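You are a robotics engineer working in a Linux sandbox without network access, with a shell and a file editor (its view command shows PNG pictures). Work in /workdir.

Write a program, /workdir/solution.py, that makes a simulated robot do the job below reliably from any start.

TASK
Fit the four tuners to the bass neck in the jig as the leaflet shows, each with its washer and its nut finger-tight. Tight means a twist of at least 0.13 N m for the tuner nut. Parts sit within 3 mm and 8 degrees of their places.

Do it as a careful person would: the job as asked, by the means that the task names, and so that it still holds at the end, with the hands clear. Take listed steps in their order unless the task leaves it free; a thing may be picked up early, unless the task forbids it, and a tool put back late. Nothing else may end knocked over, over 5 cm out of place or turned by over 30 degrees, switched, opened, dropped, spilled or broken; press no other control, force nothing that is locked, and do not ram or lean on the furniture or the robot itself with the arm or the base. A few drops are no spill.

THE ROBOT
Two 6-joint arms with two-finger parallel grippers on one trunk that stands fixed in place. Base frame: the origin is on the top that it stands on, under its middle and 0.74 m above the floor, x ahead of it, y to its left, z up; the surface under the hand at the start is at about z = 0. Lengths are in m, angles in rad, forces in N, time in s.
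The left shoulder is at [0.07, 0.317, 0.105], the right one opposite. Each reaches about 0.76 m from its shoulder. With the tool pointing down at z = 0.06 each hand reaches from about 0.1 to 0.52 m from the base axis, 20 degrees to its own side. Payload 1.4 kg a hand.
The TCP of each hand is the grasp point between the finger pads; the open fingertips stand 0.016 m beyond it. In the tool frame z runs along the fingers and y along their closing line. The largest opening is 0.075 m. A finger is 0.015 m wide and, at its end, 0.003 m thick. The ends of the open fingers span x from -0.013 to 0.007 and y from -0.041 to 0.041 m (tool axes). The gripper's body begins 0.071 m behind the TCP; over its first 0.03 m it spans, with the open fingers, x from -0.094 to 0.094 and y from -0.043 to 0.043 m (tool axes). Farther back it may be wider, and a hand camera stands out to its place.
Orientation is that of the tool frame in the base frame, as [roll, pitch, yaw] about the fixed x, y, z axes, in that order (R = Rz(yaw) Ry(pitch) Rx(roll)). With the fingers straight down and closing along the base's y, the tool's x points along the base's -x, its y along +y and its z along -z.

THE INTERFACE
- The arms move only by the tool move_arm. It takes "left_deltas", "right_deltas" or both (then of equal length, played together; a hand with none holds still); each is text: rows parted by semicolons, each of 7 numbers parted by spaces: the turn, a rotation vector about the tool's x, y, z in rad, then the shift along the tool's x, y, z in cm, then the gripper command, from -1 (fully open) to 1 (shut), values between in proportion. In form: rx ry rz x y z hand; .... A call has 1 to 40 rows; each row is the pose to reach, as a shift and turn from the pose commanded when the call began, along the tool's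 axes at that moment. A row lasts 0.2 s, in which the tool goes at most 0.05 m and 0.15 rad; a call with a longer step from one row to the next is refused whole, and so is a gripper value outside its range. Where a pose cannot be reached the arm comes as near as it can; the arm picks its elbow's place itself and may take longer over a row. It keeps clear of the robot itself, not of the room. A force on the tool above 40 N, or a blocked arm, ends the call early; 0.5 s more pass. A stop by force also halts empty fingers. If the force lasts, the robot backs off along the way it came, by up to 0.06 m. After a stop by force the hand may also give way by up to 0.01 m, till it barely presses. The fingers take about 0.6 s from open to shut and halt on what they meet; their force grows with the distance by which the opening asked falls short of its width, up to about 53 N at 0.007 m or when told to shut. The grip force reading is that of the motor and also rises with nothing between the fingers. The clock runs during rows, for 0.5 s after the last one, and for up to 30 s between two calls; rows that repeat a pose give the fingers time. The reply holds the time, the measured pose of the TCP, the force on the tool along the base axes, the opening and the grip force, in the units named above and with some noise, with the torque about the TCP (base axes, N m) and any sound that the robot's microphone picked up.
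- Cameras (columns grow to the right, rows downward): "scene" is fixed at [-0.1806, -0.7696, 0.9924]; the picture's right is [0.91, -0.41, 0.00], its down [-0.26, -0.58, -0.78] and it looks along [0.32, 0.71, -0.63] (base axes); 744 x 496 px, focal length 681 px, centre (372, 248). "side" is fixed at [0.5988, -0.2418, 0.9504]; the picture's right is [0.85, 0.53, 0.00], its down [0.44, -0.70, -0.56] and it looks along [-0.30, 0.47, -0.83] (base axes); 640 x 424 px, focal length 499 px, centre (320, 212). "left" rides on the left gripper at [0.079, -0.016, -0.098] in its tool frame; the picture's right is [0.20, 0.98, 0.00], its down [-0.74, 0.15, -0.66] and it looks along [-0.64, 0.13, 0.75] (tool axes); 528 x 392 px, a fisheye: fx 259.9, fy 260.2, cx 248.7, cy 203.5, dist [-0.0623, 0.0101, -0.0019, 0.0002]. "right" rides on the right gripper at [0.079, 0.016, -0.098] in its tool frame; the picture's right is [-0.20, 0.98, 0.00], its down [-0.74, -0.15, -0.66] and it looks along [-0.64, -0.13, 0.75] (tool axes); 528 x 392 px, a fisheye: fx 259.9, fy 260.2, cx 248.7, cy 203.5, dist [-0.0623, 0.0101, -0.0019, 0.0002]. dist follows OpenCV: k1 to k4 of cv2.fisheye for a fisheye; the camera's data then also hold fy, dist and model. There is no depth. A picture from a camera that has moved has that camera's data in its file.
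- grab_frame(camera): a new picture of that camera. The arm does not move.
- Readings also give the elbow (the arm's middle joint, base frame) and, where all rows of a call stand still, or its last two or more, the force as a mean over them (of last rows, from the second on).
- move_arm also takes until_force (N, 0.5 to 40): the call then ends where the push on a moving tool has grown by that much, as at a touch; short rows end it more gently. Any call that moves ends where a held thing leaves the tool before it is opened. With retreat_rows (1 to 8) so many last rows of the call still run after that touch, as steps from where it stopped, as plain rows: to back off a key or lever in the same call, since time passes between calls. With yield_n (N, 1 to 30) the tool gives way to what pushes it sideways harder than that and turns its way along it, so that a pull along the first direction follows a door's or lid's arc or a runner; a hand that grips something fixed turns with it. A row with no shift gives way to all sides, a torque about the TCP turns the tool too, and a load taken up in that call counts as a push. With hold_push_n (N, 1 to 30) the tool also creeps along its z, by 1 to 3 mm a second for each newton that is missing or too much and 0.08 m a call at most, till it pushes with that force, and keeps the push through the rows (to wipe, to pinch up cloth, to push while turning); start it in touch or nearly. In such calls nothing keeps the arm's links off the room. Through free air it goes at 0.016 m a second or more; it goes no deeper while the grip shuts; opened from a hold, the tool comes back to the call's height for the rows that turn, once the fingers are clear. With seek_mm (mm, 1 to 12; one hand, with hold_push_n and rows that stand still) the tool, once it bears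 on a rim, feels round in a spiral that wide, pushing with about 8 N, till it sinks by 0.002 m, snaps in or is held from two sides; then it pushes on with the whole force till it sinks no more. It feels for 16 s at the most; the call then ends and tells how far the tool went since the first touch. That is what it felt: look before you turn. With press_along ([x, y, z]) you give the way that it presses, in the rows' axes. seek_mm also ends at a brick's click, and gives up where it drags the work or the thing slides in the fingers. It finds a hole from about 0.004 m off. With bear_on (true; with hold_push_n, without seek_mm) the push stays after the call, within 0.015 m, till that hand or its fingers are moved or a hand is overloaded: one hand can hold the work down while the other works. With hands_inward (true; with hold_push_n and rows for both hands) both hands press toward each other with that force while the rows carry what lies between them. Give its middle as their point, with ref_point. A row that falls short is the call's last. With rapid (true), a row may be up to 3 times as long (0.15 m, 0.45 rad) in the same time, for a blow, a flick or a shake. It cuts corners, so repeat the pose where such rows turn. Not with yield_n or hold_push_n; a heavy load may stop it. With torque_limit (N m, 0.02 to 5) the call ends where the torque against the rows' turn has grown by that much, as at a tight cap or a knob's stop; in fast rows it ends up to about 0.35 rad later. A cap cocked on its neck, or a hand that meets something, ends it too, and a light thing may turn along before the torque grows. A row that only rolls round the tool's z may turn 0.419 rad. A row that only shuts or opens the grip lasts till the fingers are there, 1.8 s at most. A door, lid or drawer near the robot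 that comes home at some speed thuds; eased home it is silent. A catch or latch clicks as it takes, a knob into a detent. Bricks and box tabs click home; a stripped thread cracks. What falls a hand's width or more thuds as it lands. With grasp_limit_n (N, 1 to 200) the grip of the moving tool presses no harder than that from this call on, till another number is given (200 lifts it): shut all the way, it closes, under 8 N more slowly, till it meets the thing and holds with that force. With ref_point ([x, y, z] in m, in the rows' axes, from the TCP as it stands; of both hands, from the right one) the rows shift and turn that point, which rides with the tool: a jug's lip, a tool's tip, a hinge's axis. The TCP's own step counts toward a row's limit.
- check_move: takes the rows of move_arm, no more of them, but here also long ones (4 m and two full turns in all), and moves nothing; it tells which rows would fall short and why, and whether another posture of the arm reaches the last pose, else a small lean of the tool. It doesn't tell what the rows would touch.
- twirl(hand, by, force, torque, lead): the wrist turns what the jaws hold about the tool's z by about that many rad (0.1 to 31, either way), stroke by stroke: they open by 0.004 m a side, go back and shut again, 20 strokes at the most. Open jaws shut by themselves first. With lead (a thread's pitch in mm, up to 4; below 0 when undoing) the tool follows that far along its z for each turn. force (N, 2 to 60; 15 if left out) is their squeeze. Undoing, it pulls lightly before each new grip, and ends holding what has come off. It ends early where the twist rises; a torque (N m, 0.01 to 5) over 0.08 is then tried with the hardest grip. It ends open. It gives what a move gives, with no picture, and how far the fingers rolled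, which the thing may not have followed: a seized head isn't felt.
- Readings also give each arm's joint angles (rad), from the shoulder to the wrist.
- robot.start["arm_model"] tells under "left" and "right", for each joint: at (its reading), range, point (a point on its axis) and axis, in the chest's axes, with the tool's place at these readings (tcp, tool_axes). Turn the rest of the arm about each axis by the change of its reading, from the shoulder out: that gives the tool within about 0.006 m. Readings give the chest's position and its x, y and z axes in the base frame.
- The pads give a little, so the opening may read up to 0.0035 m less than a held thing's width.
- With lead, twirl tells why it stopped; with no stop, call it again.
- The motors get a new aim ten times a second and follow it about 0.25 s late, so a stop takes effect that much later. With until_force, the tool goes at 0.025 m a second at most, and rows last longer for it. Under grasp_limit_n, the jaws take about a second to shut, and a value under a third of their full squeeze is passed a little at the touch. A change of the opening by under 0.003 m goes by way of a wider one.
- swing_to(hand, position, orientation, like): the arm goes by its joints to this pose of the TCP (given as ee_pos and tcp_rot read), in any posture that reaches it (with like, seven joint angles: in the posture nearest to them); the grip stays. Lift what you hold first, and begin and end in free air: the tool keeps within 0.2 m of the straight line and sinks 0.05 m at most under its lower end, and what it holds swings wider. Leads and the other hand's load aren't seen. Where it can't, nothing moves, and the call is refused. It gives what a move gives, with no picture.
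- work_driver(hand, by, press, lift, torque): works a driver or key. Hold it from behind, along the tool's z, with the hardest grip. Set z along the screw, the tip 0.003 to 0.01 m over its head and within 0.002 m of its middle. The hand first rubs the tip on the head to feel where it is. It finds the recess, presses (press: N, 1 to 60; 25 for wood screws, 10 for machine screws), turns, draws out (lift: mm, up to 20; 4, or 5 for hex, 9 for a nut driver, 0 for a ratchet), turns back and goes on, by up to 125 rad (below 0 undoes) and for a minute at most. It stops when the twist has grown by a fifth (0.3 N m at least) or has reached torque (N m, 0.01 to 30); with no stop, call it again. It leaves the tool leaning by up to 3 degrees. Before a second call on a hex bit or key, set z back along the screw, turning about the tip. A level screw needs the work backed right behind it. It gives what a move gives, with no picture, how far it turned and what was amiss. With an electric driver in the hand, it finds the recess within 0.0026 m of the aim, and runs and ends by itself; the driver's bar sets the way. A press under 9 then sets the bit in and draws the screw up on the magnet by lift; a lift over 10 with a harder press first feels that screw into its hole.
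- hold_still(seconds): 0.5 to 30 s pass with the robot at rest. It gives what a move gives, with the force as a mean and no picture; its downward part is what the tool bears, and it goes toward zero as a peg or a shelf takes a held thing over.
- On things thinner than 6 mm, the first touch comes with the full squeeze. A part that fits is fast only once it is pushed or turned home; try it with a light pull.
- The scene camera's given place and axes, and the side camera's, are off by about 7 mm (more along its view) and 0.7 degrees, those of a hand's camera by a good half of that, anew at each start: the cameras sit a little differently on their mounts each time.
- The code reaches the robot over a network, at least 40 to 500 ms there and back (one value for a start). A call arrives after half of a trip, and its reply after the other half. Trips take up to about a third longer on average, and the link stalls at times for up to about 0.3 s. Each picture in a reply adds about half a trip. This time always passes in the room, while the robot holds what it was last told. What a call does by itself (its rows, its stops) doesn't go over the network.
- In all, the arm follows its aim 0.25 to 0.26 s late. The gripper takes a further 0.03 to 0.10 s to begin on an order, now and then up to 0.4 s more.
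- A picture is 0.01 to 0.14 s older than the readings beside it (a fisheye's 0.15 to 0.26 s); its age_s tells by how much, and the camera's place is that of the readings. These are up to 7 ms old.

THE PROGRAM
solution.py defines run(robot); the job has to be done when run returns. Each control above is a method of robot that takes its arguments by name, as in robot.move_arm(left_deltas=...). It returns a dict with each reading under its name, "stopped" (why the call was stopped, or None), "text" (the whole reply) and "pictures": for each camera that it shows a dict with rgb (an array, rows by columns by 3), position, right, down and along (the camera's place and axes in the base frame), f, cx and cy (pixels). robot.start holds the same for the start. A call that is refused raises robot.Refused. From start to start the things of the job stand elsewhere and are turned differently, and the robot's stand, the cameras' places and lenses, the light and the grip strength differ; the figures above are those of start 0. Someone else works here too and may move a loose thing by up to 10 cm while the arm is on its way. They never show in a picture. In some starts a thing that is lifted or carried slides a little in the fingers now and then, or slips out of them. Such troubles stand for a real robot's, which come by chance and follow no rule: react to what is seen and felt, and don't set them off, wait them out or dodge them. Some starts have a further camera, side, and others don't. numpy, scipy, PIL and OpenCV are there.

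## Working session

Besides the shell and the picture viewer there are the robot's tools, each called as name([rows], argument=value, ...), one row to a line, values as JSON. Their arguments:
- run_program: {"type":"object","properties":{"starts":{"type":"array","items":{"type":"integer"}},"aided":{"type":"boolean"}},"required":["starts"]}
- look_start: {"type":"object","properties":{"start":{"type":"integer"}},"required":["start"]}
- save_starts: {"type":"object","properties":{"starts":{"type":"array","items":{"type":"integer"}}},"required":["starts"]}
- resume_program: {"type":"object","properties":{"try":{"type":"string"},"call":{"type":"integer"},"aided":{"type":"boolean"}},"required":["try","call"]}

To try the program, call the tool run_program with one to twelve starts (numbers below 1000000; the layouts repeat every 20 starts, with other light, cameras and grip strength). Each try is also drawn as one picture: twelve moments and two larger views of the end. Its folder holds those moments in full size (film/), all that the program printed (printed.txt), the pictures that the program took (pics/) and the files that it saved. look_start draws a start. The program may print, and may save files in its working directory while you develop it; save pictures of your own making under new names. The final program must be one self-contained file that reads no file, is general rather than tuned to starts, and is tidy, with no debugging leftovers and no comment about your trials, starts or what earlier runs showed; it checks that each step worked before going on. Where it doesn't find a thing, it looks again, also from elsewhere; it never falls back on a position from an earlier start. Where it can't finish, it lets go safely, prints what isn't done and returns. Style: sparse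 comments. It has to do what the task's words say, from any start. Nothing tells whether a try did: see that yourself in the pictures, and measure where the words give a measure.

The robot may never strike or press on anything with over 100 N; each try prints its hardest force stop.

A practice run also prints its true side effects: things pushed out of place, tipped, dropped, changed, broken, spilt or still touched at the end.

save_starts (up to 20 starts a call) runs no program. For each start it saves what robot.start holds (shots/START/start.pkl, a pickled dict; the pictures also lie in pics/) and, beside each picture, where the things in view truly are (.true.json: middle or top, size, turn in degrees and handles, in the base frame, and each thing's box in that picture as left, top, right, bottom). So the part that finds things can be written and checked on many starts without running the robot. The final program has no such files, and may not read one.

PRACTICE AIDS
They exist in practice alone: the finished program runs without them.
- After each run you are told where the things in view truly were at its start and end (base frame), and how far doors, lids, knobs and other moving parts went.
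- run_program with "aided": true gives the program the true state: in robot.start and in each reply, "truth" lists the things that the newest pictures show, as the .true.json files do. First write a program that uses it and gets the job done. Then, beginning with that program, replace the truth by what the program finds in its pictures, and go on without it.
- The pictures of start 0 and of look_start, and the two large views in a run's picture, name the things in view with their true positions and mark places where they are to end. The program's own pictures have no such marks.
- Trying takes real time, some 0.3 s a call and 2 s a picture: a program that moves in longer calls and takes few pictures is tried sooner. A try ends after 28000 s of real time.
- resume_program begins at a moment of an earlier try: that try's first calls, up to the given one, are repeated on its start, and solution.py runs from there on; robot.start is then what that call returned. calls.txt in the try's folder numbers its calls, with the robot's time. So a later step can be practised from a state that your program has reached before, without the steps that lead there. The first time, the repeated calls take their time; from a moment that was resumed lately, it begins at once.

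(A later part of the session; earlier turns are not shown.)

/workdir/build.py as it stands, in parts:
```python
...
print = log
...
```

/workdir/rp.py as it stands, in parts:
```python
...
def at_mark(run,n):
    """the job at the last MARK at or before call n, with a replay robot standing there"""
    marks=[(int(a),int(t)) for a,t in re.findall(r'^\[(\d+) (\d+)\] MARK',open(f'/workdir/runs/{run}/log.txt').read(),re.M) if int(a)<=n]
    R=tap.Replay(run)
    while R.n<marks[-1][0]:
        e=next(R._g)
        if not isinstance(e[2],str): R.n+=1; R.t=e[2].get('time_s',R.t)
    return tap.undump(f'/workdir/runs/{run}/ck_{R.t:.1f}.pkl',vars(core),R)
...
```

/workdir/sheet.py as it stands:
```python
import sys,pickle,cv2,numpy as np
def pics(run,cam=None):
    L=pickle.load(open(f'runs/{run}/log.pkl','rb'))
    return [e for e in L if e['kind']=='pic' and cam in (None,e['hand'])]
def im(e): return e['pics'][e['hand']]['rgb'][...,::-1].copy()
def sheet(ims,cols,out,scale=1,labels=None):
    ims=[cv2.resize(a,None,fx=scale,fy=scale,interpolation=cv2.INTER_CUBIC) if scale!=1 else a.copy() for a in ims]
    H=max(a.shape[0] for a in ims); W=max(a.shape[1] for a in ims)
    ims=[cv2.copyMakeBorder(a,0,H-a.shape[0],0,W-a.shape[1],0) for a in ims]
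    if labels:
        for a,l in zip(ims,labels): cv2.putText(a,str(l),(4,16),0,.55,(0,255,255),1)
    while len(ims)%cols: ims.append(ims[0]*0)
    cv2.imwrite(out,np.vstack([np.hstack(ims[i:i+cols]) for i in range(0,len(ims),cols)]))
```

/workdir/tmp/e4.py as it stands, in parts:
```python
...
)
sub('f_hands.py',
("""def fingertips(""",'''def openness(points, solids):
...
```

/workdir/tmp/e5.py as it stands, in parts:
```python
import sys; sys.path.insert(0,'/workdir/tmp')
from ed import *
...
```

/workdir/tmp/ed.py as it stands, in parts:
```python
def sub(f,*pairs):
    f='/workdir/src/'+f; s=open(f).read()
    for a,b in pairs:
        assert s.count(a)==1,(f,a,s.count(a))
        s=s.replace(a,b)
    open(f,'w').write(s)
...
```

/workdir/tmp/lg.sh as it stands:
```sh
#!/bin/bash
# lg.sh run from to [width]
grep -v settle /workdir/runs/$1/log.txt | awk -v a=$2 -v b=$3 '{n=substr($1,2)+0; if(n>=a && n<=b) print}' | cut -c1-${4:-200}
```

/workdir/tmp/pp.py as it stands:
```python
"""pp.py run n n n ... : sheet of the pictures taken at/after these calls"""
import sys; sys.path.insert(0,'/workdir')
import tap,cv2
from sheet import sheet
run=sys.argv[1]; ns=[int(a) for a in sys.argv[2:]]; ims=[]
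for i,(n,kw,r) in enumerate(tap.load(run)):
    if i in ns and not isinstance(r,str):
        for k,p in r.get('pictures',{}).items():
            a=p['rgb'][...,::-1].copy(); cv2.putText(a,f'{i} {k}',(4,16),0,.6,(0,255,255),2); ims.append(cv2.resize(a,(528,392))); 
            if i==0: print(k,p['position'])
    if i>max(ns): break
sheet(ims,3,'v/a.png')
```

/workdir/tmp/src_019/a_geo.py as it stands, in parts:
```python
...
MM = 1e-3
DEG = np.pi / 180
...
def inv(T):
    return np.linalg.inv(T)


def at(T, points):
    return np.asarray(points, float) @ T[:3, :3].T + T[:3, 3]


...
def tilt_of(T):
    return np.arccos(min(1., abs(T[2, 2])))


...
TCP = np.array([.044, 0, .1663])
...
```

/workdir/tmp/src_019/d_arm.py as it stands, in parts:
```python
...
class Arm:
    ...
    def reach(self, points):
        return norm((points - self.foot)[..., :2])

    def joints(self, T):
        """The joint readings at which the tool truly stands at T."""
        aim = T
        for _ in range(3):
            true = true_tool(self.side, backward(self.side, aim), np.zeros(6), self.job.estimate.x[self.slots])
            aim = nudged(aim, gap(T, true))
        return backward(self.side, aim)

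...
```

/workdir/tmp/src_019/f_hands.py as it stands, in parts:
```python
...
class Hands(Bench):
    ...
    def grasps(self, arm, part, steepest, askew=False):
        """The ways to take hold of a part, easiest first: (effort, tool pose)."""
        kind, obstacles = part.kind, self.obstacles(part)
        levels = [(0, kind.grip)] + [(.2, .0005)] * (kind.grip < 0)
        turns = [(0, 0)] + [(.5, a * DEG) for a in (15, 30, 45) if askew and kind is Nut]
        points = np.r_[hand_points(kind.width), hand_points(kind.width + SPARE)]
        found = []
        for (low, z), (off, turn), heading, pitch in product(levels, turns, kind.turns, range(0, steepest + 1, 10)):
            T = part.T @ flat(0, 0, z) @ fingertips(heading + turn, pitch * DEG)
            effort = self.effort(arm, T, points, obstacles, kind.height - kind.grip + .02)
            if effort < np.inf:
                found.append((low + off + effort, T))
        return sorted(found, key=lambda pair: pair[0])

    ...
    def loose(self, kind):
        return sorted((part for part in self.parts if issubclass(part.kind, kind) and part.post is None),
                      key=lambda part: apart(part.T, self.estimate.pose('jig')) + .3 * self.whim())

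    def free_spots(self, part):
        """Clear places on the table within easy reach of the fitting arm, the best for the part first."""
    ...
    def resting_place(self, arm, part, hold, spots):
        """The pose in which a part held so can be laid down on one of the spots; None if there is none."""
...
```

View /workdir/v/a.png

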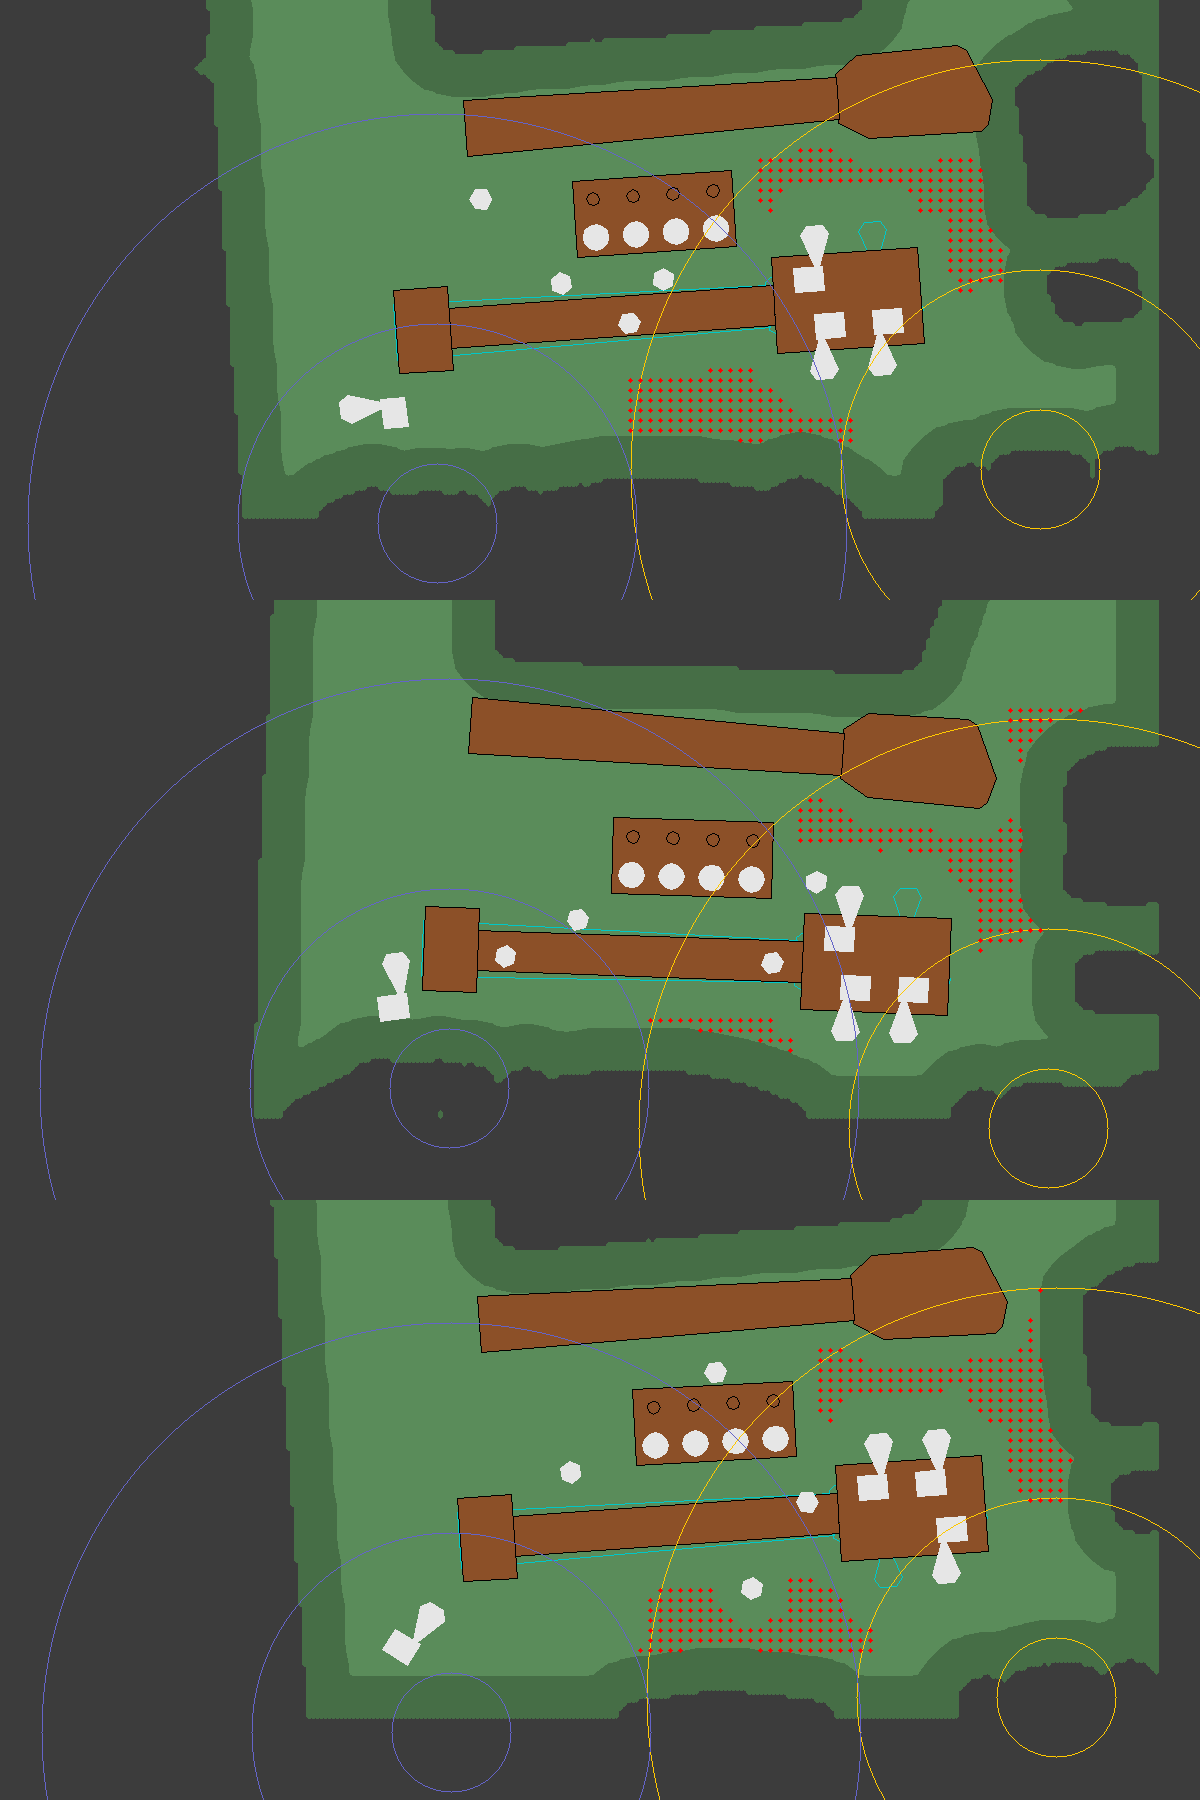

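```bash
cd /workdir; cat > tmp/e6.py <<'E'
import sys; sys.path.insert(0,'/workdir/tmp')
from ed import *
sub('f_hands.py',("range(0, steepest + 1, 10))","range(-steepest, steepest + 1, 10))"))
E
python tmp/e6.py; python build.py; cat > tmp/g.py <<'E'
import sys,time; sys.path.insert(0,'/workdir')
from rp import *
for run,n in (('019_start28',141),('019_start30',127),('019_start39',138)):
    b=at_mark(run,n); p=b.loose(Tuner)[0]; arm=b.left; t=time.time(); G=b.grasps(arm,p,40); sp=b.free_spots(p)
    print(run,arm.reach(p.T[:3,3]),len(G),time.time()-t)
    for e,T in G[:5]:
        r=b.resting_place(arm,p,inv(T)@p.T,sp)
        print('  ',round(e,2),round(tilt_of(T)/DEG),arm.joints(T)/DEG,arm.reach(at(T,-TCP)).round(3),arm.reach(at(T,(.079,0,-.098))).round(3),None if r is None else r[:3,3]/MM)
E
python tmp/g.py; tmp/lg.sh 019_start32 0 310 150 | grep -vE "look (left|right)"
```

```text
019_start28 0.1167041532231335 32 1.345597267150879
   0.77 10 [-41.9 -18.2 142.4  62.9  84.8  39.4] 0.163 0.106 [150. 110.   0.]
   0.85 10 [  7.  -18.1 142.4  62.9  97.2 -40.9] 0.163 0.106 [150. 110.   0.]
   0.86 10 [ 10.4 -20.8 144.1  63.1  98.  -47.6] 0.154 0.116 [150. 110.   0.]
   0.86 10 [  3.4 -15.9 141.   62.8  96.4 -34.5] 0.171 0.096 [150. 110.   0.]
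   0.87 10 [-38.4 -16.  140.9  62.8  85.7  32.9] 0.171 0.096 [150. 110.   0.]
019_start30 0.09939691081744235 11 1.0929102897644043
   2.99 20 [-79.6 -16.8 145.1  64.9  78.   39.5] 0.153 0.101 [140.  90.   0.]
   3.77 30 [-91.4  -9.2 145.5  65.6  72.6  35.6] 0.16 0.1 [140.  90.   0.]
   4.21 30 [-85.2  -5.6 142.7  66.   74.2  32. ] 0.174 0.098 [140.  90.   0.]
   4.43 40 [-103.1   -1.2  146.7   65.7   68.    31. ] 0.162 0.098 [140.  90.   0.]
   4.53 30 [-79.1  -2.4 140.   66.5  75.9  28.3] 0.186 0.097 [140.  90.   0.]
019_start39 0.10119641398192476 20 1.1629481315612793
   1.34 20 [ 10.6 -12.7 142.8  65.7 103.8 -33.6] 0.165 0.097 [130.  90.   0.]
   1.37 20 [ 15.6 -15.9 145.   65.7 105.1 -38.5] 0.154 0.103 [130.  90.   0.]
   1.96 30 [ 21.1  -4.8 142.6  66.8 108.9 -31.1] 0.174 0.1 [130.  90.   0.]
   1.97 30 [ 15.2  -1.6 139.8  67.4 107.2 -27.2] 0.186 0.098 [130.  90.   0.]
   1.97 30 [ 27.2  -8.4 145.5  66.4 110.4 -34.8] 0.16 0.102 [130.  90.   0.]
[5 8] right jig [ 252. -160.] 0.78
[11 16] neck [ 469.9 -190.1] 0.91
[11 16] board [348.2 -80.2] 0.89
[22 34] left jig [ 244. -156.] 0.73
[33 54] MARK survey
[33 54] parts W[ 321 -137   16] W[327 -97  16] W[333 -57  16] W[338 -18  16] T[142 241  27] T[336 106  27] T[341 264  27] T[379 380  27] N[291 404   4
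[33 54] shift tuner left 0.3 [336.  106.1  -0. ] 0
[35 59]  confirm tuner 0.86 [-0.   0.8  0.  -0.   0.  -1. ]
[36 62]  down [-0.1  0.2  2. ] [-0.3  0.3  1.4]
[37 63]  grip tuner 12.5 [0.4 0.2 1.5] [ 0.9 -0.   2.1]
[39 64]  hold 0.86 [ 0.2  0.7  0.   0.8 -0.4  0.5] 12.5
[39 64]  to [310.  40.   0.]
[41 67]  hold 0.88 [-0.3 -0.2 -0.1  0.7 -0.7 -0.3] 12.5
[42 69]  put [0.1 1.3 0.2] [-2.4  1.7 -0.4]
[44 72] fetch tuner right 0.5 [309.7  41.1   0. ] 0
[47 80]  confirm tuner 0.93 [ 0.2 -0.4 -0.   0.   0.   0.5]
[48 83]  down [ 0.6 -1.1  0.7] [ 0.7 -0.8  1.3]
[49 84]  grip tuner 12.6 [ 0.5 -1.2  0.7] [-0.7 -0.9  0.3]
[51 86]  hold 0.84 [-0.2 -0.1  0.   0.5  0.4 -0.6] 12.6
[53 89]  hold 0.54 [-0.1  0.1  0.   0.3  0.2  0. ] 12.6
[58 102]  home 0 -1 [ 0.7  0.2 -0.2  0.3  0.1 -0.4] [ 1.2 -0.2  1. ]
[61 106] MARK seat_tuner
[61 106] shift tuner left 0.4 [142.4 240.6  -0. ] 0
[64 115]  confirm tuner 0.73 [-0.5 -0.5  0.  -0.   0.  -0.7]
[65 118]  down [0.2 0.3 0.1] [-0.4  0.5  1.2]
[66 119]  grip tuner 12.6 [-0.2  0.3 -0.3] [ 0.2 -0.2  2.2]
[68 121]  hold 0.7 [ 0.  -0.2 -0.2  0.3 -0.1 -0.7] 12.6
[68 121]  to [160.  60.   0.]
[70 124]  hold 0.69 [-0.2  0.1 -0.1  0.6 -1.2 -1.6] 12.6
[71 126]  put [-0.3 -0.4  0.7] [0.5 0.1 0.9]
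[73 129] fetch tuner right 0.12 [158.3  59.2   0. ] 0
[76 140]  confirm tuner 0.83 [ 1.4  0.6 -0.   0.   0.   0.4]
[77 143]  down [-1.7  0.3  1.9] [ 0.7 -0.3  1.4]
[78 144]  grip tuner 12.7 [-2.   0.4  1.9] [-0.   0.5  1.6]
[80 145]  hold 0.78 [ 0.2 -0.1 -0.  -0.1  2.3  0.6] 12.7
[82 150]  hold 0.89 [-1.   0.2  0.1  0.2 -0.4 -0.4] 12.7
[89 170]  home 1 1 [ 0.7 -1.6 -0.6 -0.4 -0.3  0. ] [-0.8 -0.3  1. ]
[92 174] MARK seat_tuner
[92 174] shift tuner left 0.3 [341.4 263.7   0. ] 0
[95 183]  confirm tuner 0.0 [0. 0. 0. 0. 0. 0.]
[96 183]  confirm tuner 0.0 [0. 0. 0. 0. 0. 0.]
[96 183] Trouble: a tuner is no longer where it was.
[98 186] MARK recover
[98 186] seek [341.4 263.7  27. ]
[105 198] MARK seek
[105 198] parts W[ 321 -137   16] W[327 -97  16] W[333 -57  16] W[338 -18  16] T[379 380  27] N[291 404   4] N[390  -8  11] N[195 -34   3] N[166 122  
[105 198] shift tuner left 0.42 [369.5 184.4  -0. ] 0
[107 203]  confirm tuner 0.87 [ 0.1 -0.2 -0.  -0.   0.  -0.2]
[108 206]  down [1.3 1.6 1.4] [0.7 0.9 0.8]
[109 207]  grip tuner 12.8 [1.3 1.5 1. ] [0.1 0.3 2.3]
[111 208]  hold 0.96 [-1.2 -0.2 -0.1  0.7  0.2 -0.1] 12.8
[111 208]  to [310.  40.   0.]
[113 212]  hold 0.84 [ 0.8  0.3  0.1 -0.3 -0.2  0.9] 12.8
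[114 214]  put [-0.2 -0.7  1.9] [-0.2 -0.9  0.1]
[117 221] fetch tuner right 0.74 [310.1  38.9   0. ] 0
[120 230]  confirm tuner 0.86 [-0.2 -1.  -0.  -0.   0.   1.5]
[121 233]  down [-0.7 -0.8 -3. ] [0.7 1.6 0.7]
[123 238]  grip tuner 12.8 [-0.8  0.2 -1.1] [ 0.7  1.  -0.3]
[125 239]  hold 0.81 [-0.7 -0.4 -0.1 -0.8  0.5 -0.1] 12.8
[127 243]  hold 0.77 [-0.5 -0.5  0.  -0.9  0.1 -0.1] 12.8
[132 256]  home 2 -1 [ 0.8  2.1  4.   0.7 -0.4  0.2] [-1.9 -0.7  2.7]
[135 260]  hold 0.72 [-0.1  0.  -0.  -0.3 -0.4  0.3] 12.8
[142 280]  home 2 1 [ 2.2 -1.3  0.7 -0.5 -0.5  0.1] [-0.1  0.9  1. ]
[145 284] MARK seat_tuner
[145 284] shift tuner left 0.3 [378.9 379.8  -0. ] 0
[148 292]  confirm tuner 0.71 [ 0.3  0.5 -0.  -0.   0.   0.1]
[149 295]  down [0.8 0.  1. ] [-0.8 -0.3  0.2]
[150 296]  grip tuner 12.5 [ 0.8 -0.9  0.8] [1.  0.1 1.9]
[152 298]  hold 0.89 [-0.2  0.7 -0.   0.4  0.3 -0.9] 12.5
[152 298]  to [160.  60.   0.]
[154 302]  hold 0.74 [-0.9  0.  -0.1  0.3  0.5 -0.5] 12.5
[155 304]  put [ 0.1 -1.2  0.8] [0.8 0.1 0.9]
[157 307] fetch tuner right 0.43 [159.6  58.7   0. ] 0
[160 317]  confirm tuner 0.7 [-1.5  1.1 -0.  -0.   0.  -1.9]
[161 320]  down [ 2.1 -0.   2.3] [0.8 1.2 0.2]
[163 325]  grip tuner 12.6 [ 0.4 -1.3 -0.5] [-0.4 -1.8 -0.2]
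[165 326]  hold 0.89 [ 0.1 -0.1 -0.  -1.3 -0.2 -0.6] 12.6
[167 333]  hold 0.87 [ 0.1  0.7  0.2  1.4 -0.5 -0.7] 12.6
[173 349]  home 3 1 [ 0.8 -1.8 -0.4 -0.5 -0.4  0. ] [0.  0.6 0.6]
[176 353] MARK seat_tuner
[176 353] shift nut right 0.01 [194.8 -33.6  -0. ] 0
[178 360]  confirm nut 0.93 [ 0.  -0.3  0.   0.  -0.  -0.6]
[179 363]  down [-1.5  0.8  1.3] [0.1 0.1 0.9]
[181 367]  grip nut 17.9 [-0.6  0.2 -0.5] [ 0.3  0.7 -0.4]
[183 369]  hold 0.63 [ 1.2 -0.5  0.2  0.2  0.4 -0.1] 17.9
[183 369]  to [170. -40.   0.]
[185 374]  put [-0.2  0.6  0.8] [ 0.4 -0.5  0.6]
[188 377] MARK tidy
[192 384]  tuner 1 0.56 [-0.5  1.9 -0.  -0.   0.  -3.4]
[192 384]  tuner 0 0.93 [-0.5 -0.5 -0.   0.   0.   0.5]
[192 384]  tuner 3 0.58 [ 0.2  2.2 -0.  -0.  -0.  -4.1]
[192 384]  tuner 2 0.86 [ 0.1  0.3 -0.  -0.  -0.   0.5]
[193 386] MARK check_tuners
[193 386] fetch tuner right 0.0 [ 227.3 -145.    12. ] 0
[195 390]  confirm tuner 0.66 [ 0.3 -0.   0.  -0.   0.   2.9]
[196 392]  down [-0.4  0.2  0.6] [0.  0.  0.9]
[197 393]  grip tuner 12.6 [-0.8  0.5  0.3] [-0.6 -0.2  0.3]
[199 395]  hold 0.67 [-1.9 -0.8 -0.1  0.6  0.1 -1.8] 12.5
[201 397]  hold 0.67 [ 0.   0.7 -0.2 -0.   0.5  0.1] 12.5
[206 410]  home 3 -1 [-0.8 -0.1 -0.2  0.2  0.  -0.2] [0.7 1.5 1.8]
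[209 415] MARK seat_tuner
[213 420]  tuner 1 0.59 [-0.8 -1.5 -0.  -0.   0.   0.1]
[213 420]  tuner 0 0.94 [-0.5 -0.3 -0.   0.   0.   0.3]
[213 420]  tuner 3 0.67 [-0.9 -0.8 -0.  -0.  -0.  -1.4]
[213 420]  tuner 2 0.87 [-0.1  0.3  0.  -0.  -0.   0.6]
[214 422] MARK check_tuners
[216 424] neck grasp -0.8726646259971648 [ -0.  204.8  21. ] 25.000000000000004
[224 439]  grip 45.0 [-0.   0.7 -0.3] [ 1.3 -0.9  0.3]
[226 441]  neck left 0.82 [ 0.   1.1  0.2 -0.2  0.5  0.1] on jig [215.9 -34.7  21.3   0.1   0.8  -0.3] [-1.8  2.7 -4. ]
[228 445]  neck left 0.89 [-0.1  0.1  0.1  0.   0.2 -0. ] on jig [108.8   3.8  48.6   0.7   1.4   0.1] [ 3.5 -1.7 -3. ]
[230 449]  neck left 0.82 [ 0.  0. -0.  0.  0.  0.] on jig [-0.7  3.2 83.3  0.7  0.8  0.3] [ 1.3 -2.  -3.8]
[231 449]  neck right 0.81 [ 0.6 -0.5  0.2 -0.   0.2 -0.1] on jig [-0.6  2.7 83.6  0.6  1.   0.2] [ 1.3 -2.  -3.8]
[231 449] level 0.072
[234 457]  neck right 0.82 [ 0.3 -0.1  0.3 -0.2 -0.1  0. ] on jig [-0.6  2.2 68.8  0.3  0.3  0.1] [ 0.4 -0.5 -3. ]
[237 464]  neck right 0.81 [ 0.4  0.3 -0.4  0.   0.1  0. ] on jig [-0.9  1.2 68.9  0.4  0.2 -0.1] [-0.4 -0.4 -3.2]
[240 472]  neck right 0.83 [ 0.  -0.5 -0.2 -0.  -0.  -0.1] on jig [-0.6  0.7 70.1  0.2  0.1 -0. ] [ 1.5 -0.9 -4. ]
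[243 479]  neck right 0.86 [ 0.7  0.4 -0.2  0.  -0.2  0.1] on jig [-0.3  0.4 71.2  0.1 -0.2 -0. ] [ 0.5  0.  -3.9]
[243 479] level 0.06
[246 486]  neck right 0.86 [-0.2 -0.2  0.2 -0.4  0.2 -0.1] on jig [-0.9 -0.8 60.5 -0.3  0.1 -0.1] [ 1.1 -0.7 -3.4]
[246 486] level 0.051
[249 494]  neck right 0.86 [-0.6 -0.5  0.1  0.   0.5  0.1] on jig [-1.6  0.5 49.2  0.3  0.7  0.1] [-0.2 -0.1 -3.6]
[252 501]  neck right 0.89 [ 0.3 -0.  -0.1 -0.1 -0.1  0. ] on jig [-0.7  0.1 49.9  0.1 -0.  -0.1] [ 0.6 -0.4 -3.6]
[252 501] level 0.042
[255 509]  neck right 0.88 [-0.   0.1  0.  -0.7 -0.4  0. ] on jig [-0.5 -0.4 45.8 -0.9 -0.5 -0.1] [-0.2 -0.5 -3.2]
[255 509] level 0.032
[257 512]  neck right 0.8 [-0.4 -0.6  0.3  0.1 -0.2 -0.2] on jig [-0.5 -0.2 31.6  0.1 -0.1 -0.1] [ 0.7 -0.3 -2.4]
[257 512] level 0.022
[260 520]  neck right 0.79 [ 0.  -0.2  0.3 -0.  -0.1  0. ] on jig [-0.2 -1.3 26.9 -0.3 -0.5 -0.2] [-0.5 -0.7 -1. ]
[263 527]  neck right 0.8 [0.1 0.1 0.1 0.  0.1 0.1] on jig [-0.2 -1.4 26.9 -0.3 -0.2 -0.2] [-0.4 -0.5  2.5]
[271 541]  neck at [-0.3 -0.7  1.4  0.  -0.6  0.1]
[272 543] MARK fit_neck
[272 543] fetch washer right 0.03 [326.9 -97.2  15. ] 0
[274 560]  confirm washer 0.97 [ 0.1  0.  -0.  -0.   0.  -0. ]
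[275 562]  down [-0.4 -0.8 -0.9] [-0.8 -1.1 -1.1]
[276 563]  grip washer 23.8 [ 0.1 -1.1 -1.2] [-1.4 -1.2  0.4]
[278 564]  hold 0.84 [ 0.3 -0.   0.   0.2 -1.3  0. ] 23.8
[280 568]  hold 0.66 [0.1 0.1 0.1 0.3 0.2 0. ] 23.8
[282 574]  post 0 [-0.4 -0.1 -0.  -0.1 -0.2  0.1] [-0.2 -0.1  1.2]
[285 585]  down [ 0.1  0.9  5.1 -0.1 -0.   0.1] [-0.6 -0.8  0.4]
[288 587]  washer 0 16 0.0
[289 589] MARK fit_washer
[289 589] rake Washer right 24.17 [ 321.  -136.9   16. ] [ 22.5 -13.    0. ] [23, 23, 23, 23, 23, 23, 23, 23, 23, 23, 18, 16]
[294 603]  raked [-11.2   4.8   9.4] [-4.6  1.5  6.2]
[296 606] MARK tidy
[296 606] seek [ 321.  -136.9   16. ]
[308 631]  washer 1 50 0.72
[308 631]  washer 2 41 1.0
[308 631]  washer 3 50 0.92
[308 631] inspect [534. 156.  11.]
```

```bash
cd /workdir; python tmp/pp.py 019_start32 135 190 192 211 213 293; cp v/a.png v/b.png; python tmp/map.py 019_start32 106 >/dev/null; tmp/lg.sh 019_start32 305 1500 150 | grep -vE "look (left|right)" | grep -E "Trouble|MARK|fetch|Not done" | cut -c1-90 | head -70
```

```text
[378 784] MARK seek
[378 784] fetch washer right 0.24 [332.6 -57.5  15. ] 0
[396 822] MARK fit_washer
[479 998] MARK seek
[479 998] fetch washer right 0.05 [338.2 -17.9  15. ] 0
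[496 1033] MARK fit_washer
[575 1196] MARK seek
[575 1196] Trouble: no washer can be picked up.
[577 1199] MARK recover
[649 1348] MARK seek
[649 1348] Trouble: no washer can be picked up.
[651 1351] MARK recover
[745 1554] MARK seek
[745 1554] Trouble: no washer can be picked up.
[746 1555] MARK recover
[832 1743] MARK seek
[832 1743] Trouble: no washer can be picked up.
[833 1744] MARK recover
[912 1915] MARK seek
[912 1915] Trouble: no washer can be picked up.
[914 1918] MARK recover
[1006 2119] MARK seek
[1006 2119] Trouble: no washer can be picked up.
[1007 2120] MARK recover
[1103 2336] MARK seek
[1103 2336] Trouble: no washer can be picked up.
[1104 2337] MARK recover
[1182 2507] MARK seek
[1182 2507] Trouble: no washer can be picked up.
[1184 2510] MARK recover
[1273 2699] MARK seek
[1273 2699] Trouble: no washer can be picked up.
[1274 2700] MARK recover
[1372 2923] MARK seek
[1372 2923] Trouble: no washer can be picked up.
[1373 2924] MARK recover
[1432 3043] MARK seek
[1433 3053] Trouble: the left arm stopped: out of reach.
[1435 3056] MARK recover
[1437 3061] Trouble: the left arm stopped: out of reach.
[1439 3064] MARK recover
[1441 3069] Trouble: the left arm stopped: out of reach.
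[1443 3072] MARK recover
[1445 3077] Trouble: the left arm stopped: out of reach.
[1447 3080] MARK recover
[1447 3080] Trouble: a move was refused: it found no way there; nothing moved.
[1449 3085] MARK recover
[1450 3092] Not done: 1 washers to put on, 4 nuts to tighten.
```

View /workdir/v/b.png

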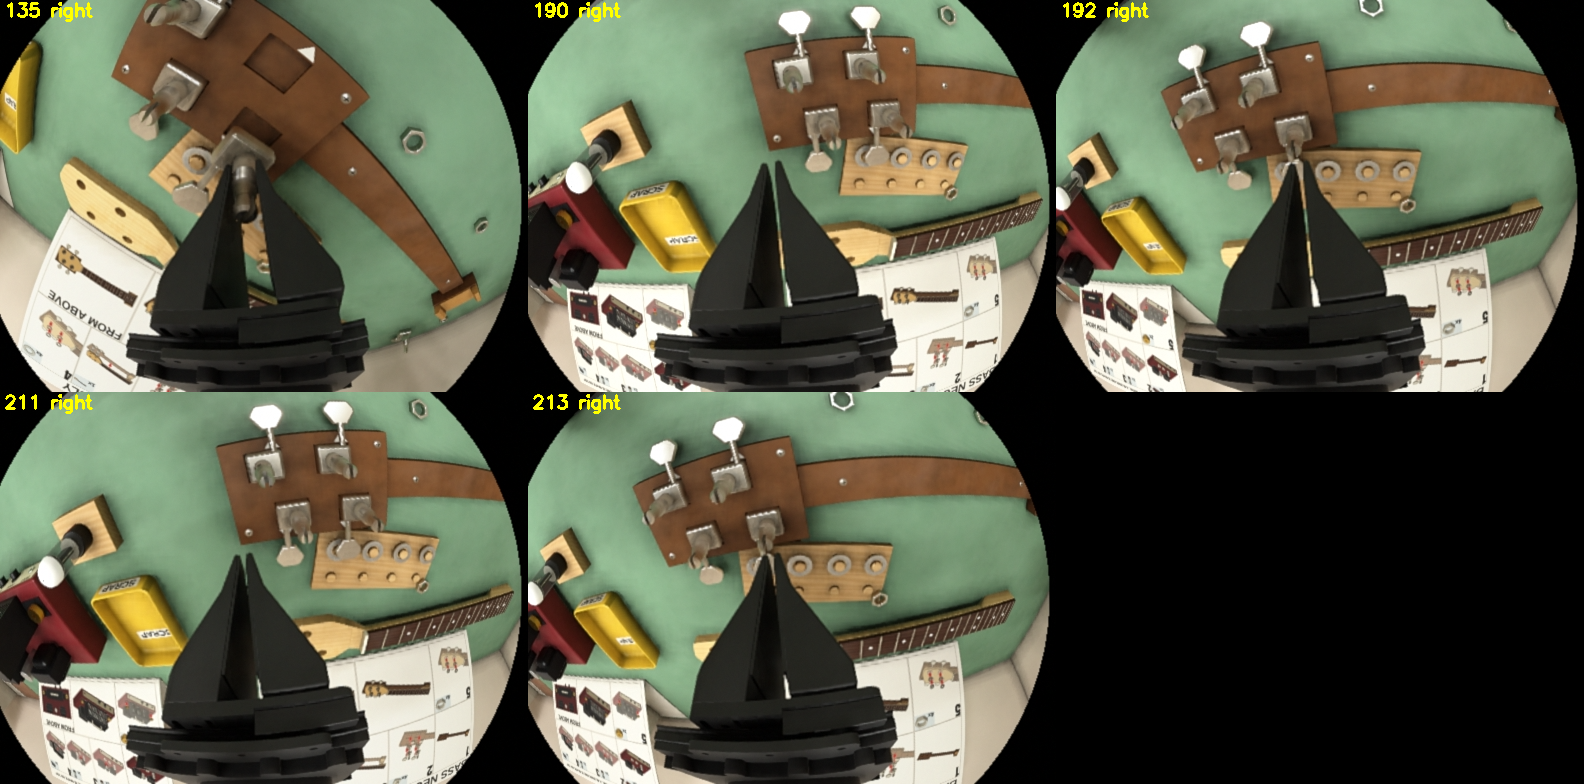

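View /workdir/v/a.png

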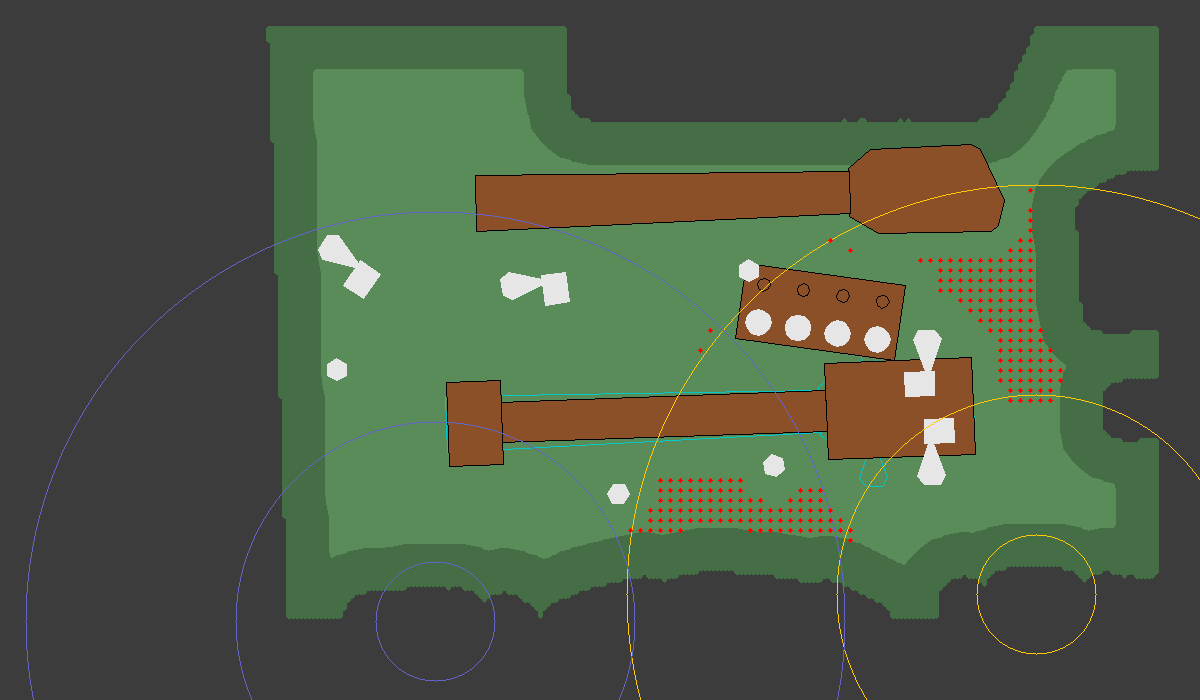

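```bash
cd /workdir; sed -n '/^\[103 /,/^\[116 /p' runs/019_start28/log.txt | cut -c1-150; echo; sed -n '/^\[118 /,/^\[175 /p' runs/019_start29/log.txt | cut -c1-170; echo; tmp/lg.sh 019_start31 44 66 190; echo; tmp/lg.sh 019_start33 33 100 230 | grep -v "look "; tmp/lg.sh 019_start33 260 305 170;  tmp/lg.sh 019_start35 212 255 170
```

```text
[103 238]  down [ 1.5 -6.   4.6] [ 1.6 -0.5  1.6]
[104 242]  settle [ 2.2 -6.5  3.2] [ 3.  -0.3  0.5  2.4 -4.  -2.1]
[105 246]  settle [ 2.5 -6.1  1.1] [ 5.9 -1.   0.1  3.  -7.5 -3. ]
[106 250]  settle [ 2.4 -6.1  0.4] [  8.5  -1.4   0.1   3.2 -11.5  -4.2]
[106 250] Trouble: the fingers do not get down round a tuner.
[108 253] MARK recover
[108 253] shift tuner left 1.41 [447.7 473.5  -0. ] 10
[111 261] look left set()  [0. 0. 0. 0. 0. 0.]
[111 261]  confirm tuner 0.95 [-0.1 -1.7  0.  -0.  -0.   0.9]
[112 264]  down [-2.3  2.  -5.5] [-1.4 -0.6 -0.6]
[113 268]  settle [-1.3  2.6 -4.3] [ 6.7  2.2  0.9  1.4 -7.5 -2.3]
[114 272]  settle [-2.1  1.7 -4.1] [ 5.   5.   2.4  0.8 -4.6 -2.6]
[115 276]  settle [-0.5  3.   1.4] [ 3.2  5.2 -0.2  2.4 -2.5 -3. ]
[116 277]  grip tuner 12.8 [-0.4  2.6  1.4] [ 0.5 -0.2  0.5]


[46 95] MARK tidy
[46 95] shift tuner left 0.3 [325.2 143.1  -0. ] 0
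[49 104] look left {'neck', 'jig', 'board'}  [ 0.3 -0.2 -0.4 -0.   0.   0. ]
[49 104]  confirm tuner 0.0 [-0.3 -0.4 -0.   0.   0.  -1.3]
[50 108]  down [ 1.2 -1.1  3.7] [0.  0.1 0.6]
[52 113]  grip tuner 0.0 [1.  0.3 2.2] [ 0.8 -0.4  0.5]
[52 113] Trouble: the fingers missed a tuner.
[55 118] MARK recover
[55 118] seek [422.9 124.8  27. ]
[57 121] look left {'neck', 'jig', 'board'}  [-0.2 -0.8 -0.6 -0.1  0.1 -0.2]
[59 126] look left {'neck', 'board'}  [-0.3  0.   0.3 -0.1 -0.1 -0. ]
[61 130] look left {'neck'}  [-0.3  0.2 -0.2 -0.   0.1 -0.1]
[62 132] MARK seek
[62 132] parts W[312 -50  16] W[311 -10  16] W[310  30  16] W[309  70  16] T[206 369  27] T[336 341  27] T[321 199  27] N[236   7  14] N[ 380 -159    4] N[255  65  14] N[251 -37  13] T[381 1
[62 132] shift tuner left 0.35 [381.4 126.9  -0. ] 0
[64 139] look left {'neck', 'jig', 'board'}  [-0.3 -0.1 -0.1  0.   0.1 -0. ]
[64 139]  confirm tuner 0.82 [ 0.3 -0.2 -0.   0.   0.   0.5]
[65 142]  down [ 0.9 -0.1  1.9] [ 0.  -0.1  1. ]
[66 144]  grip tuner 12.4 [ 0.4 -0.6  1.6] [-0.5  0.3  2.1]

[33 53] MARK survey
[33 53] parts W[348 -44  16] W[350  -4  16] W[351  36  16] W[352  76  16] T[351 306  27] T[525 336  27] T[346 214  27] T[332 361  27] L[290 144   9] N[247 112  14] N[191 230   3] N[276  35  13]
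[33 53] rake LeaningNut left 14.25 [290.4 143.8   9.1] [19.9 -1.8  0. ] [11, 11, 11, 11, 11, 11, 8, 3, 3, 3]
[38 69]  raked [-1.  -1.3  0.4] [-2.   0.3 -0.4]
[40 72] MARK tidy
[40 72] seek [290.4 143.8   9.1]
[46 81] inspect [294. 146.  11.]
[52 94] inspect [264. 192.  11.]
[58 106] inspect [102. 212.  11.]
[64 120] inspect [262. -60.  11.]
[77 146] neck [ 486.6 -192.8] 0.97
[77 146] board [369.   15.5] 0.97
[97 181] MARK seek
[97 181] parts W[348 -44  16] W[350  -4  16] W[351  36  16] W[352  76  16] T[351 306  27] T[525 336  27] T[346 214  27] T[332 361  27] N[247 112  14] N[191 230   3] N[276  35  13] N[296 145   3]
[97 181] shift tuner left 0.3 [345.8 214.2  -0. ] 0
[99 186]  confirm tuner 0.97 [-0.2  0.9 -0.   0.  -0.  -1.3]
[100 189]  down [-0.3  0.2  2.5] [-0.4 -0.5  0.8]
[261 519] look right {'jig', 'neck', 'board'}  [-0.1  0.1 -0.1 -0.   0.   0. ]
[263 522] look right {'jig', 'neck', 'board'}  [ 0.3 -0.2  0.2  0.  -0.  -0.1]
[263 522]  tuner 1 0.59 [-0.   1.8 -0.  -0.  -0.  -3.1]
[263 522]  tuner 3 0.7 [-0.9 -1.  -0.  -0.  -0.  -0.5]
[263 522]  tuner 0 0.96 [-0.6  0.2 -0.   0.   0.   0.4]
[263 522]  tuner 2 0.96 [ 0.  -0.1 -0.   0.   0.   0.4]
[264 524] MARK check_tuners
[266 526] look right {'jig', 'neck', 'board'}  [ 0.1  0.2  0.   0.  -0.   0. ]
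[266 526] neck grasp -0.7657496588184525 [ -0.  203.5  21.1] 19.999999999999993
[268 532] look left {'jig', 'neck'} {'board'} [-0.9 -1.1  0.6 -0.1 -0.1 -0.1]
[270 533] look left {'jig'} {'board', 'neck'} [-0.1  0.1  0.1  0.   0.   0. ]
[271 533] look left {'jig'} {'board', 'neck'} [ 0. -0.  0. -0. -0. -0.]
[271 533] Trouble: the neck is no longer where it was.
[273 536] MARK recover
[276 543] look right {'jig'}  [ 0.1 -0.   0.1  0.  -0.  -0. ]
[278 546] look right {'jig'}  [-0.   0.4  0.   0.  -0.   0. ]
[280 548] look right {'jig'}  [ 0.7 -0.1  0.4  0.1 -0.1 -0.1]
[280 548] neck [ 486.  -193.4] 0.99
[280 548] board [369.   15.3] 0.92
[282 551] look right {'jig', 'neck', 'board'}  [ 0.  -0.2  0.1 -0.   0.  -0. ]
[284 554] look right {'jig', 'neck', 'board'}  [ 0.   0.1  0.3  0.  -0.   0. ]
[286 557] look right {'jig', 'neck', 'board'}  [-0.3  0.7 -0.   0.   0.   0.1]
[288 560] look right {'jig', 'neck', 'board'}  [-0.1 -0.  -0.2 -0.   0.1 -0. ]
[291 566] look left {'jig', 'neck', 'board'}  [-0.5  0.5 -0.6  0.1  0.2 -0. ]
[293 569] look left {'jig', 'board'}  [ 0.2  0.2  0.   0.  -0.   0.1]
[295 571] look left {'jig', 'neck', 'board'}  [ 0.1  0.1  0.  -0.  -0.   0. ]
[297 574] look left {'jig', 'neck', 'board'}  [-0.  -0.1  0.   0.  -0.  -0.1]
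[299 576] look left {'jig', 'neck', 'board'}  [ 0.   0.1  0.  -0.  -0.   0. ]
[300 579] MARK survey
[300 579] parts W[348 -44  16] W[350  -4  16] W[351  36  16] W[352  76  16] N[181  99   4] N[191 230   3] N[181  30   4] N[120 109   4]
[303 583] look right {'jig', 'neck', 'board'}  [ 0.  -0.3 -0.1 -0.   0.  -0.1]
[303 583] neck grasp -0.8120627313862947 [ -0.  203.5  21.1] 19.999999999999993
[305 589] look left {'jig'} {'board', 'neck'} [-0.4 -0.2  0.3 -0.   0.  -0. ]
[212 449] look right {'board', 'jig', 'neck'}  [ 0.4 -0.   0.3  0.  -0.1 -0. ]
[212 449]  tuner 2 0.95 [-0.4  0.  -0.  -0.   0.   1. ]
[212 449]  tuner 3 0.59 [-1.1 -1.  -0.  -0.   0.  -0.8]
[212 449]  tuner 0 0.97 [-0.6  0.3 -0.   0.   0.   0.1]
[212 449]  tuner 1 0.64 [-0.6  1.8 -0.  -0.  -0.  -2.6]
[213 451] MARK check_tuners
[215 453] look right {'board', 'jig', 'neck'}  [ 0.1 -0.1  0.  -0.  -0.  -0. ]
[215 453] neck grasp -0.8726646259971648 [ -0.  204.8  21. ] 25.000000000000004
[217 459] look left {'board', 'jig', 'neck'}  [ 0.2  1.2 -1.   0.   0.   0.1]
[219 461] look left {'board', 'jig'} {'neck'} [-0.1  0.  -0.2  0.   0.  -0. ]
[220 461] look left {'board', 'jig'} {'neck'} [-0.  0. -0.  0. -0. -0.]
[220 461] Trouble: the neck is no longer where it was.
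[222 464] MARK recover
[225 472] look right {'jig'}  [ 0.  -0.2  0.  -0.   0.  -0. ]
[227 475] look right {'jig'}  [ 0.   0.3 -0.1  0.  -0.   0. ]
[229 477] look right {'jig'}  [ 0.2 -0.1  0.1  0.  -0.  -0. ]
[229 477] neck [ 465.1 -211.8] 0.86
[229 477] board [345.3   2.7] 0.9
[231 481] look right {'board', 'jig'}  [ 0.1 -0.   0.2  0.  -0.  -0. ]
[233 483] look right {'board', 'jig', 'neck'}  [-0.3  0.3 -0.1  0.   0.   0.1]
[235 486] look right {'board', 'jig', 'neck'}  [-0.5  0.7 -0.4 -0.   0.1  0.1]
[237 489] look right {'board', 'jig', 'neck'}  [ 0.  -0.1  0.  -0.  -0.  -0. ]
[240 494] look left {'board', 'jig', 'neck'}  [ 0.3 -0.1  0.2 -0.  -0.1  0. ]
[242 497] look left {'board', 'jig'}  [0.1 0.  0.  0.  0.  0. ]
[244 499] look left {'board', 'jig', 'neck'}  [-0.3 -0.7  0.1 -0.  -0.  -0.1]
[246 502] look left {'board', 'jig'}  [-0.5 -0.2 -0.2  0.   0.1 -0.1]
[248 505] look left {'board', 'neck'}  [ 0.1 -0.   0.1 -0.  -0.   0. ]
[249 509] MARK survey
[249 509] parts W[328 -58  16] W[327 -18  16] W[325  22  16] W[324  62  16] N[161  80   4] N[216 322   4] N[ 380 -162    3] N[ 351 -111    4]
[252 514] look right {'board', 'jig', 'neck'}  [-0.1 -0.  -0.1 -0.   0.  -0. ]
[252 514] neck grasp -1.07477305731348 [ -0.  204.8  21. ] 25.000000000000004
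[254 520] look left {'board', 'jig', 'neck'}  [-0.1  0.1 -0.5  0.1  0.   0. ]
```

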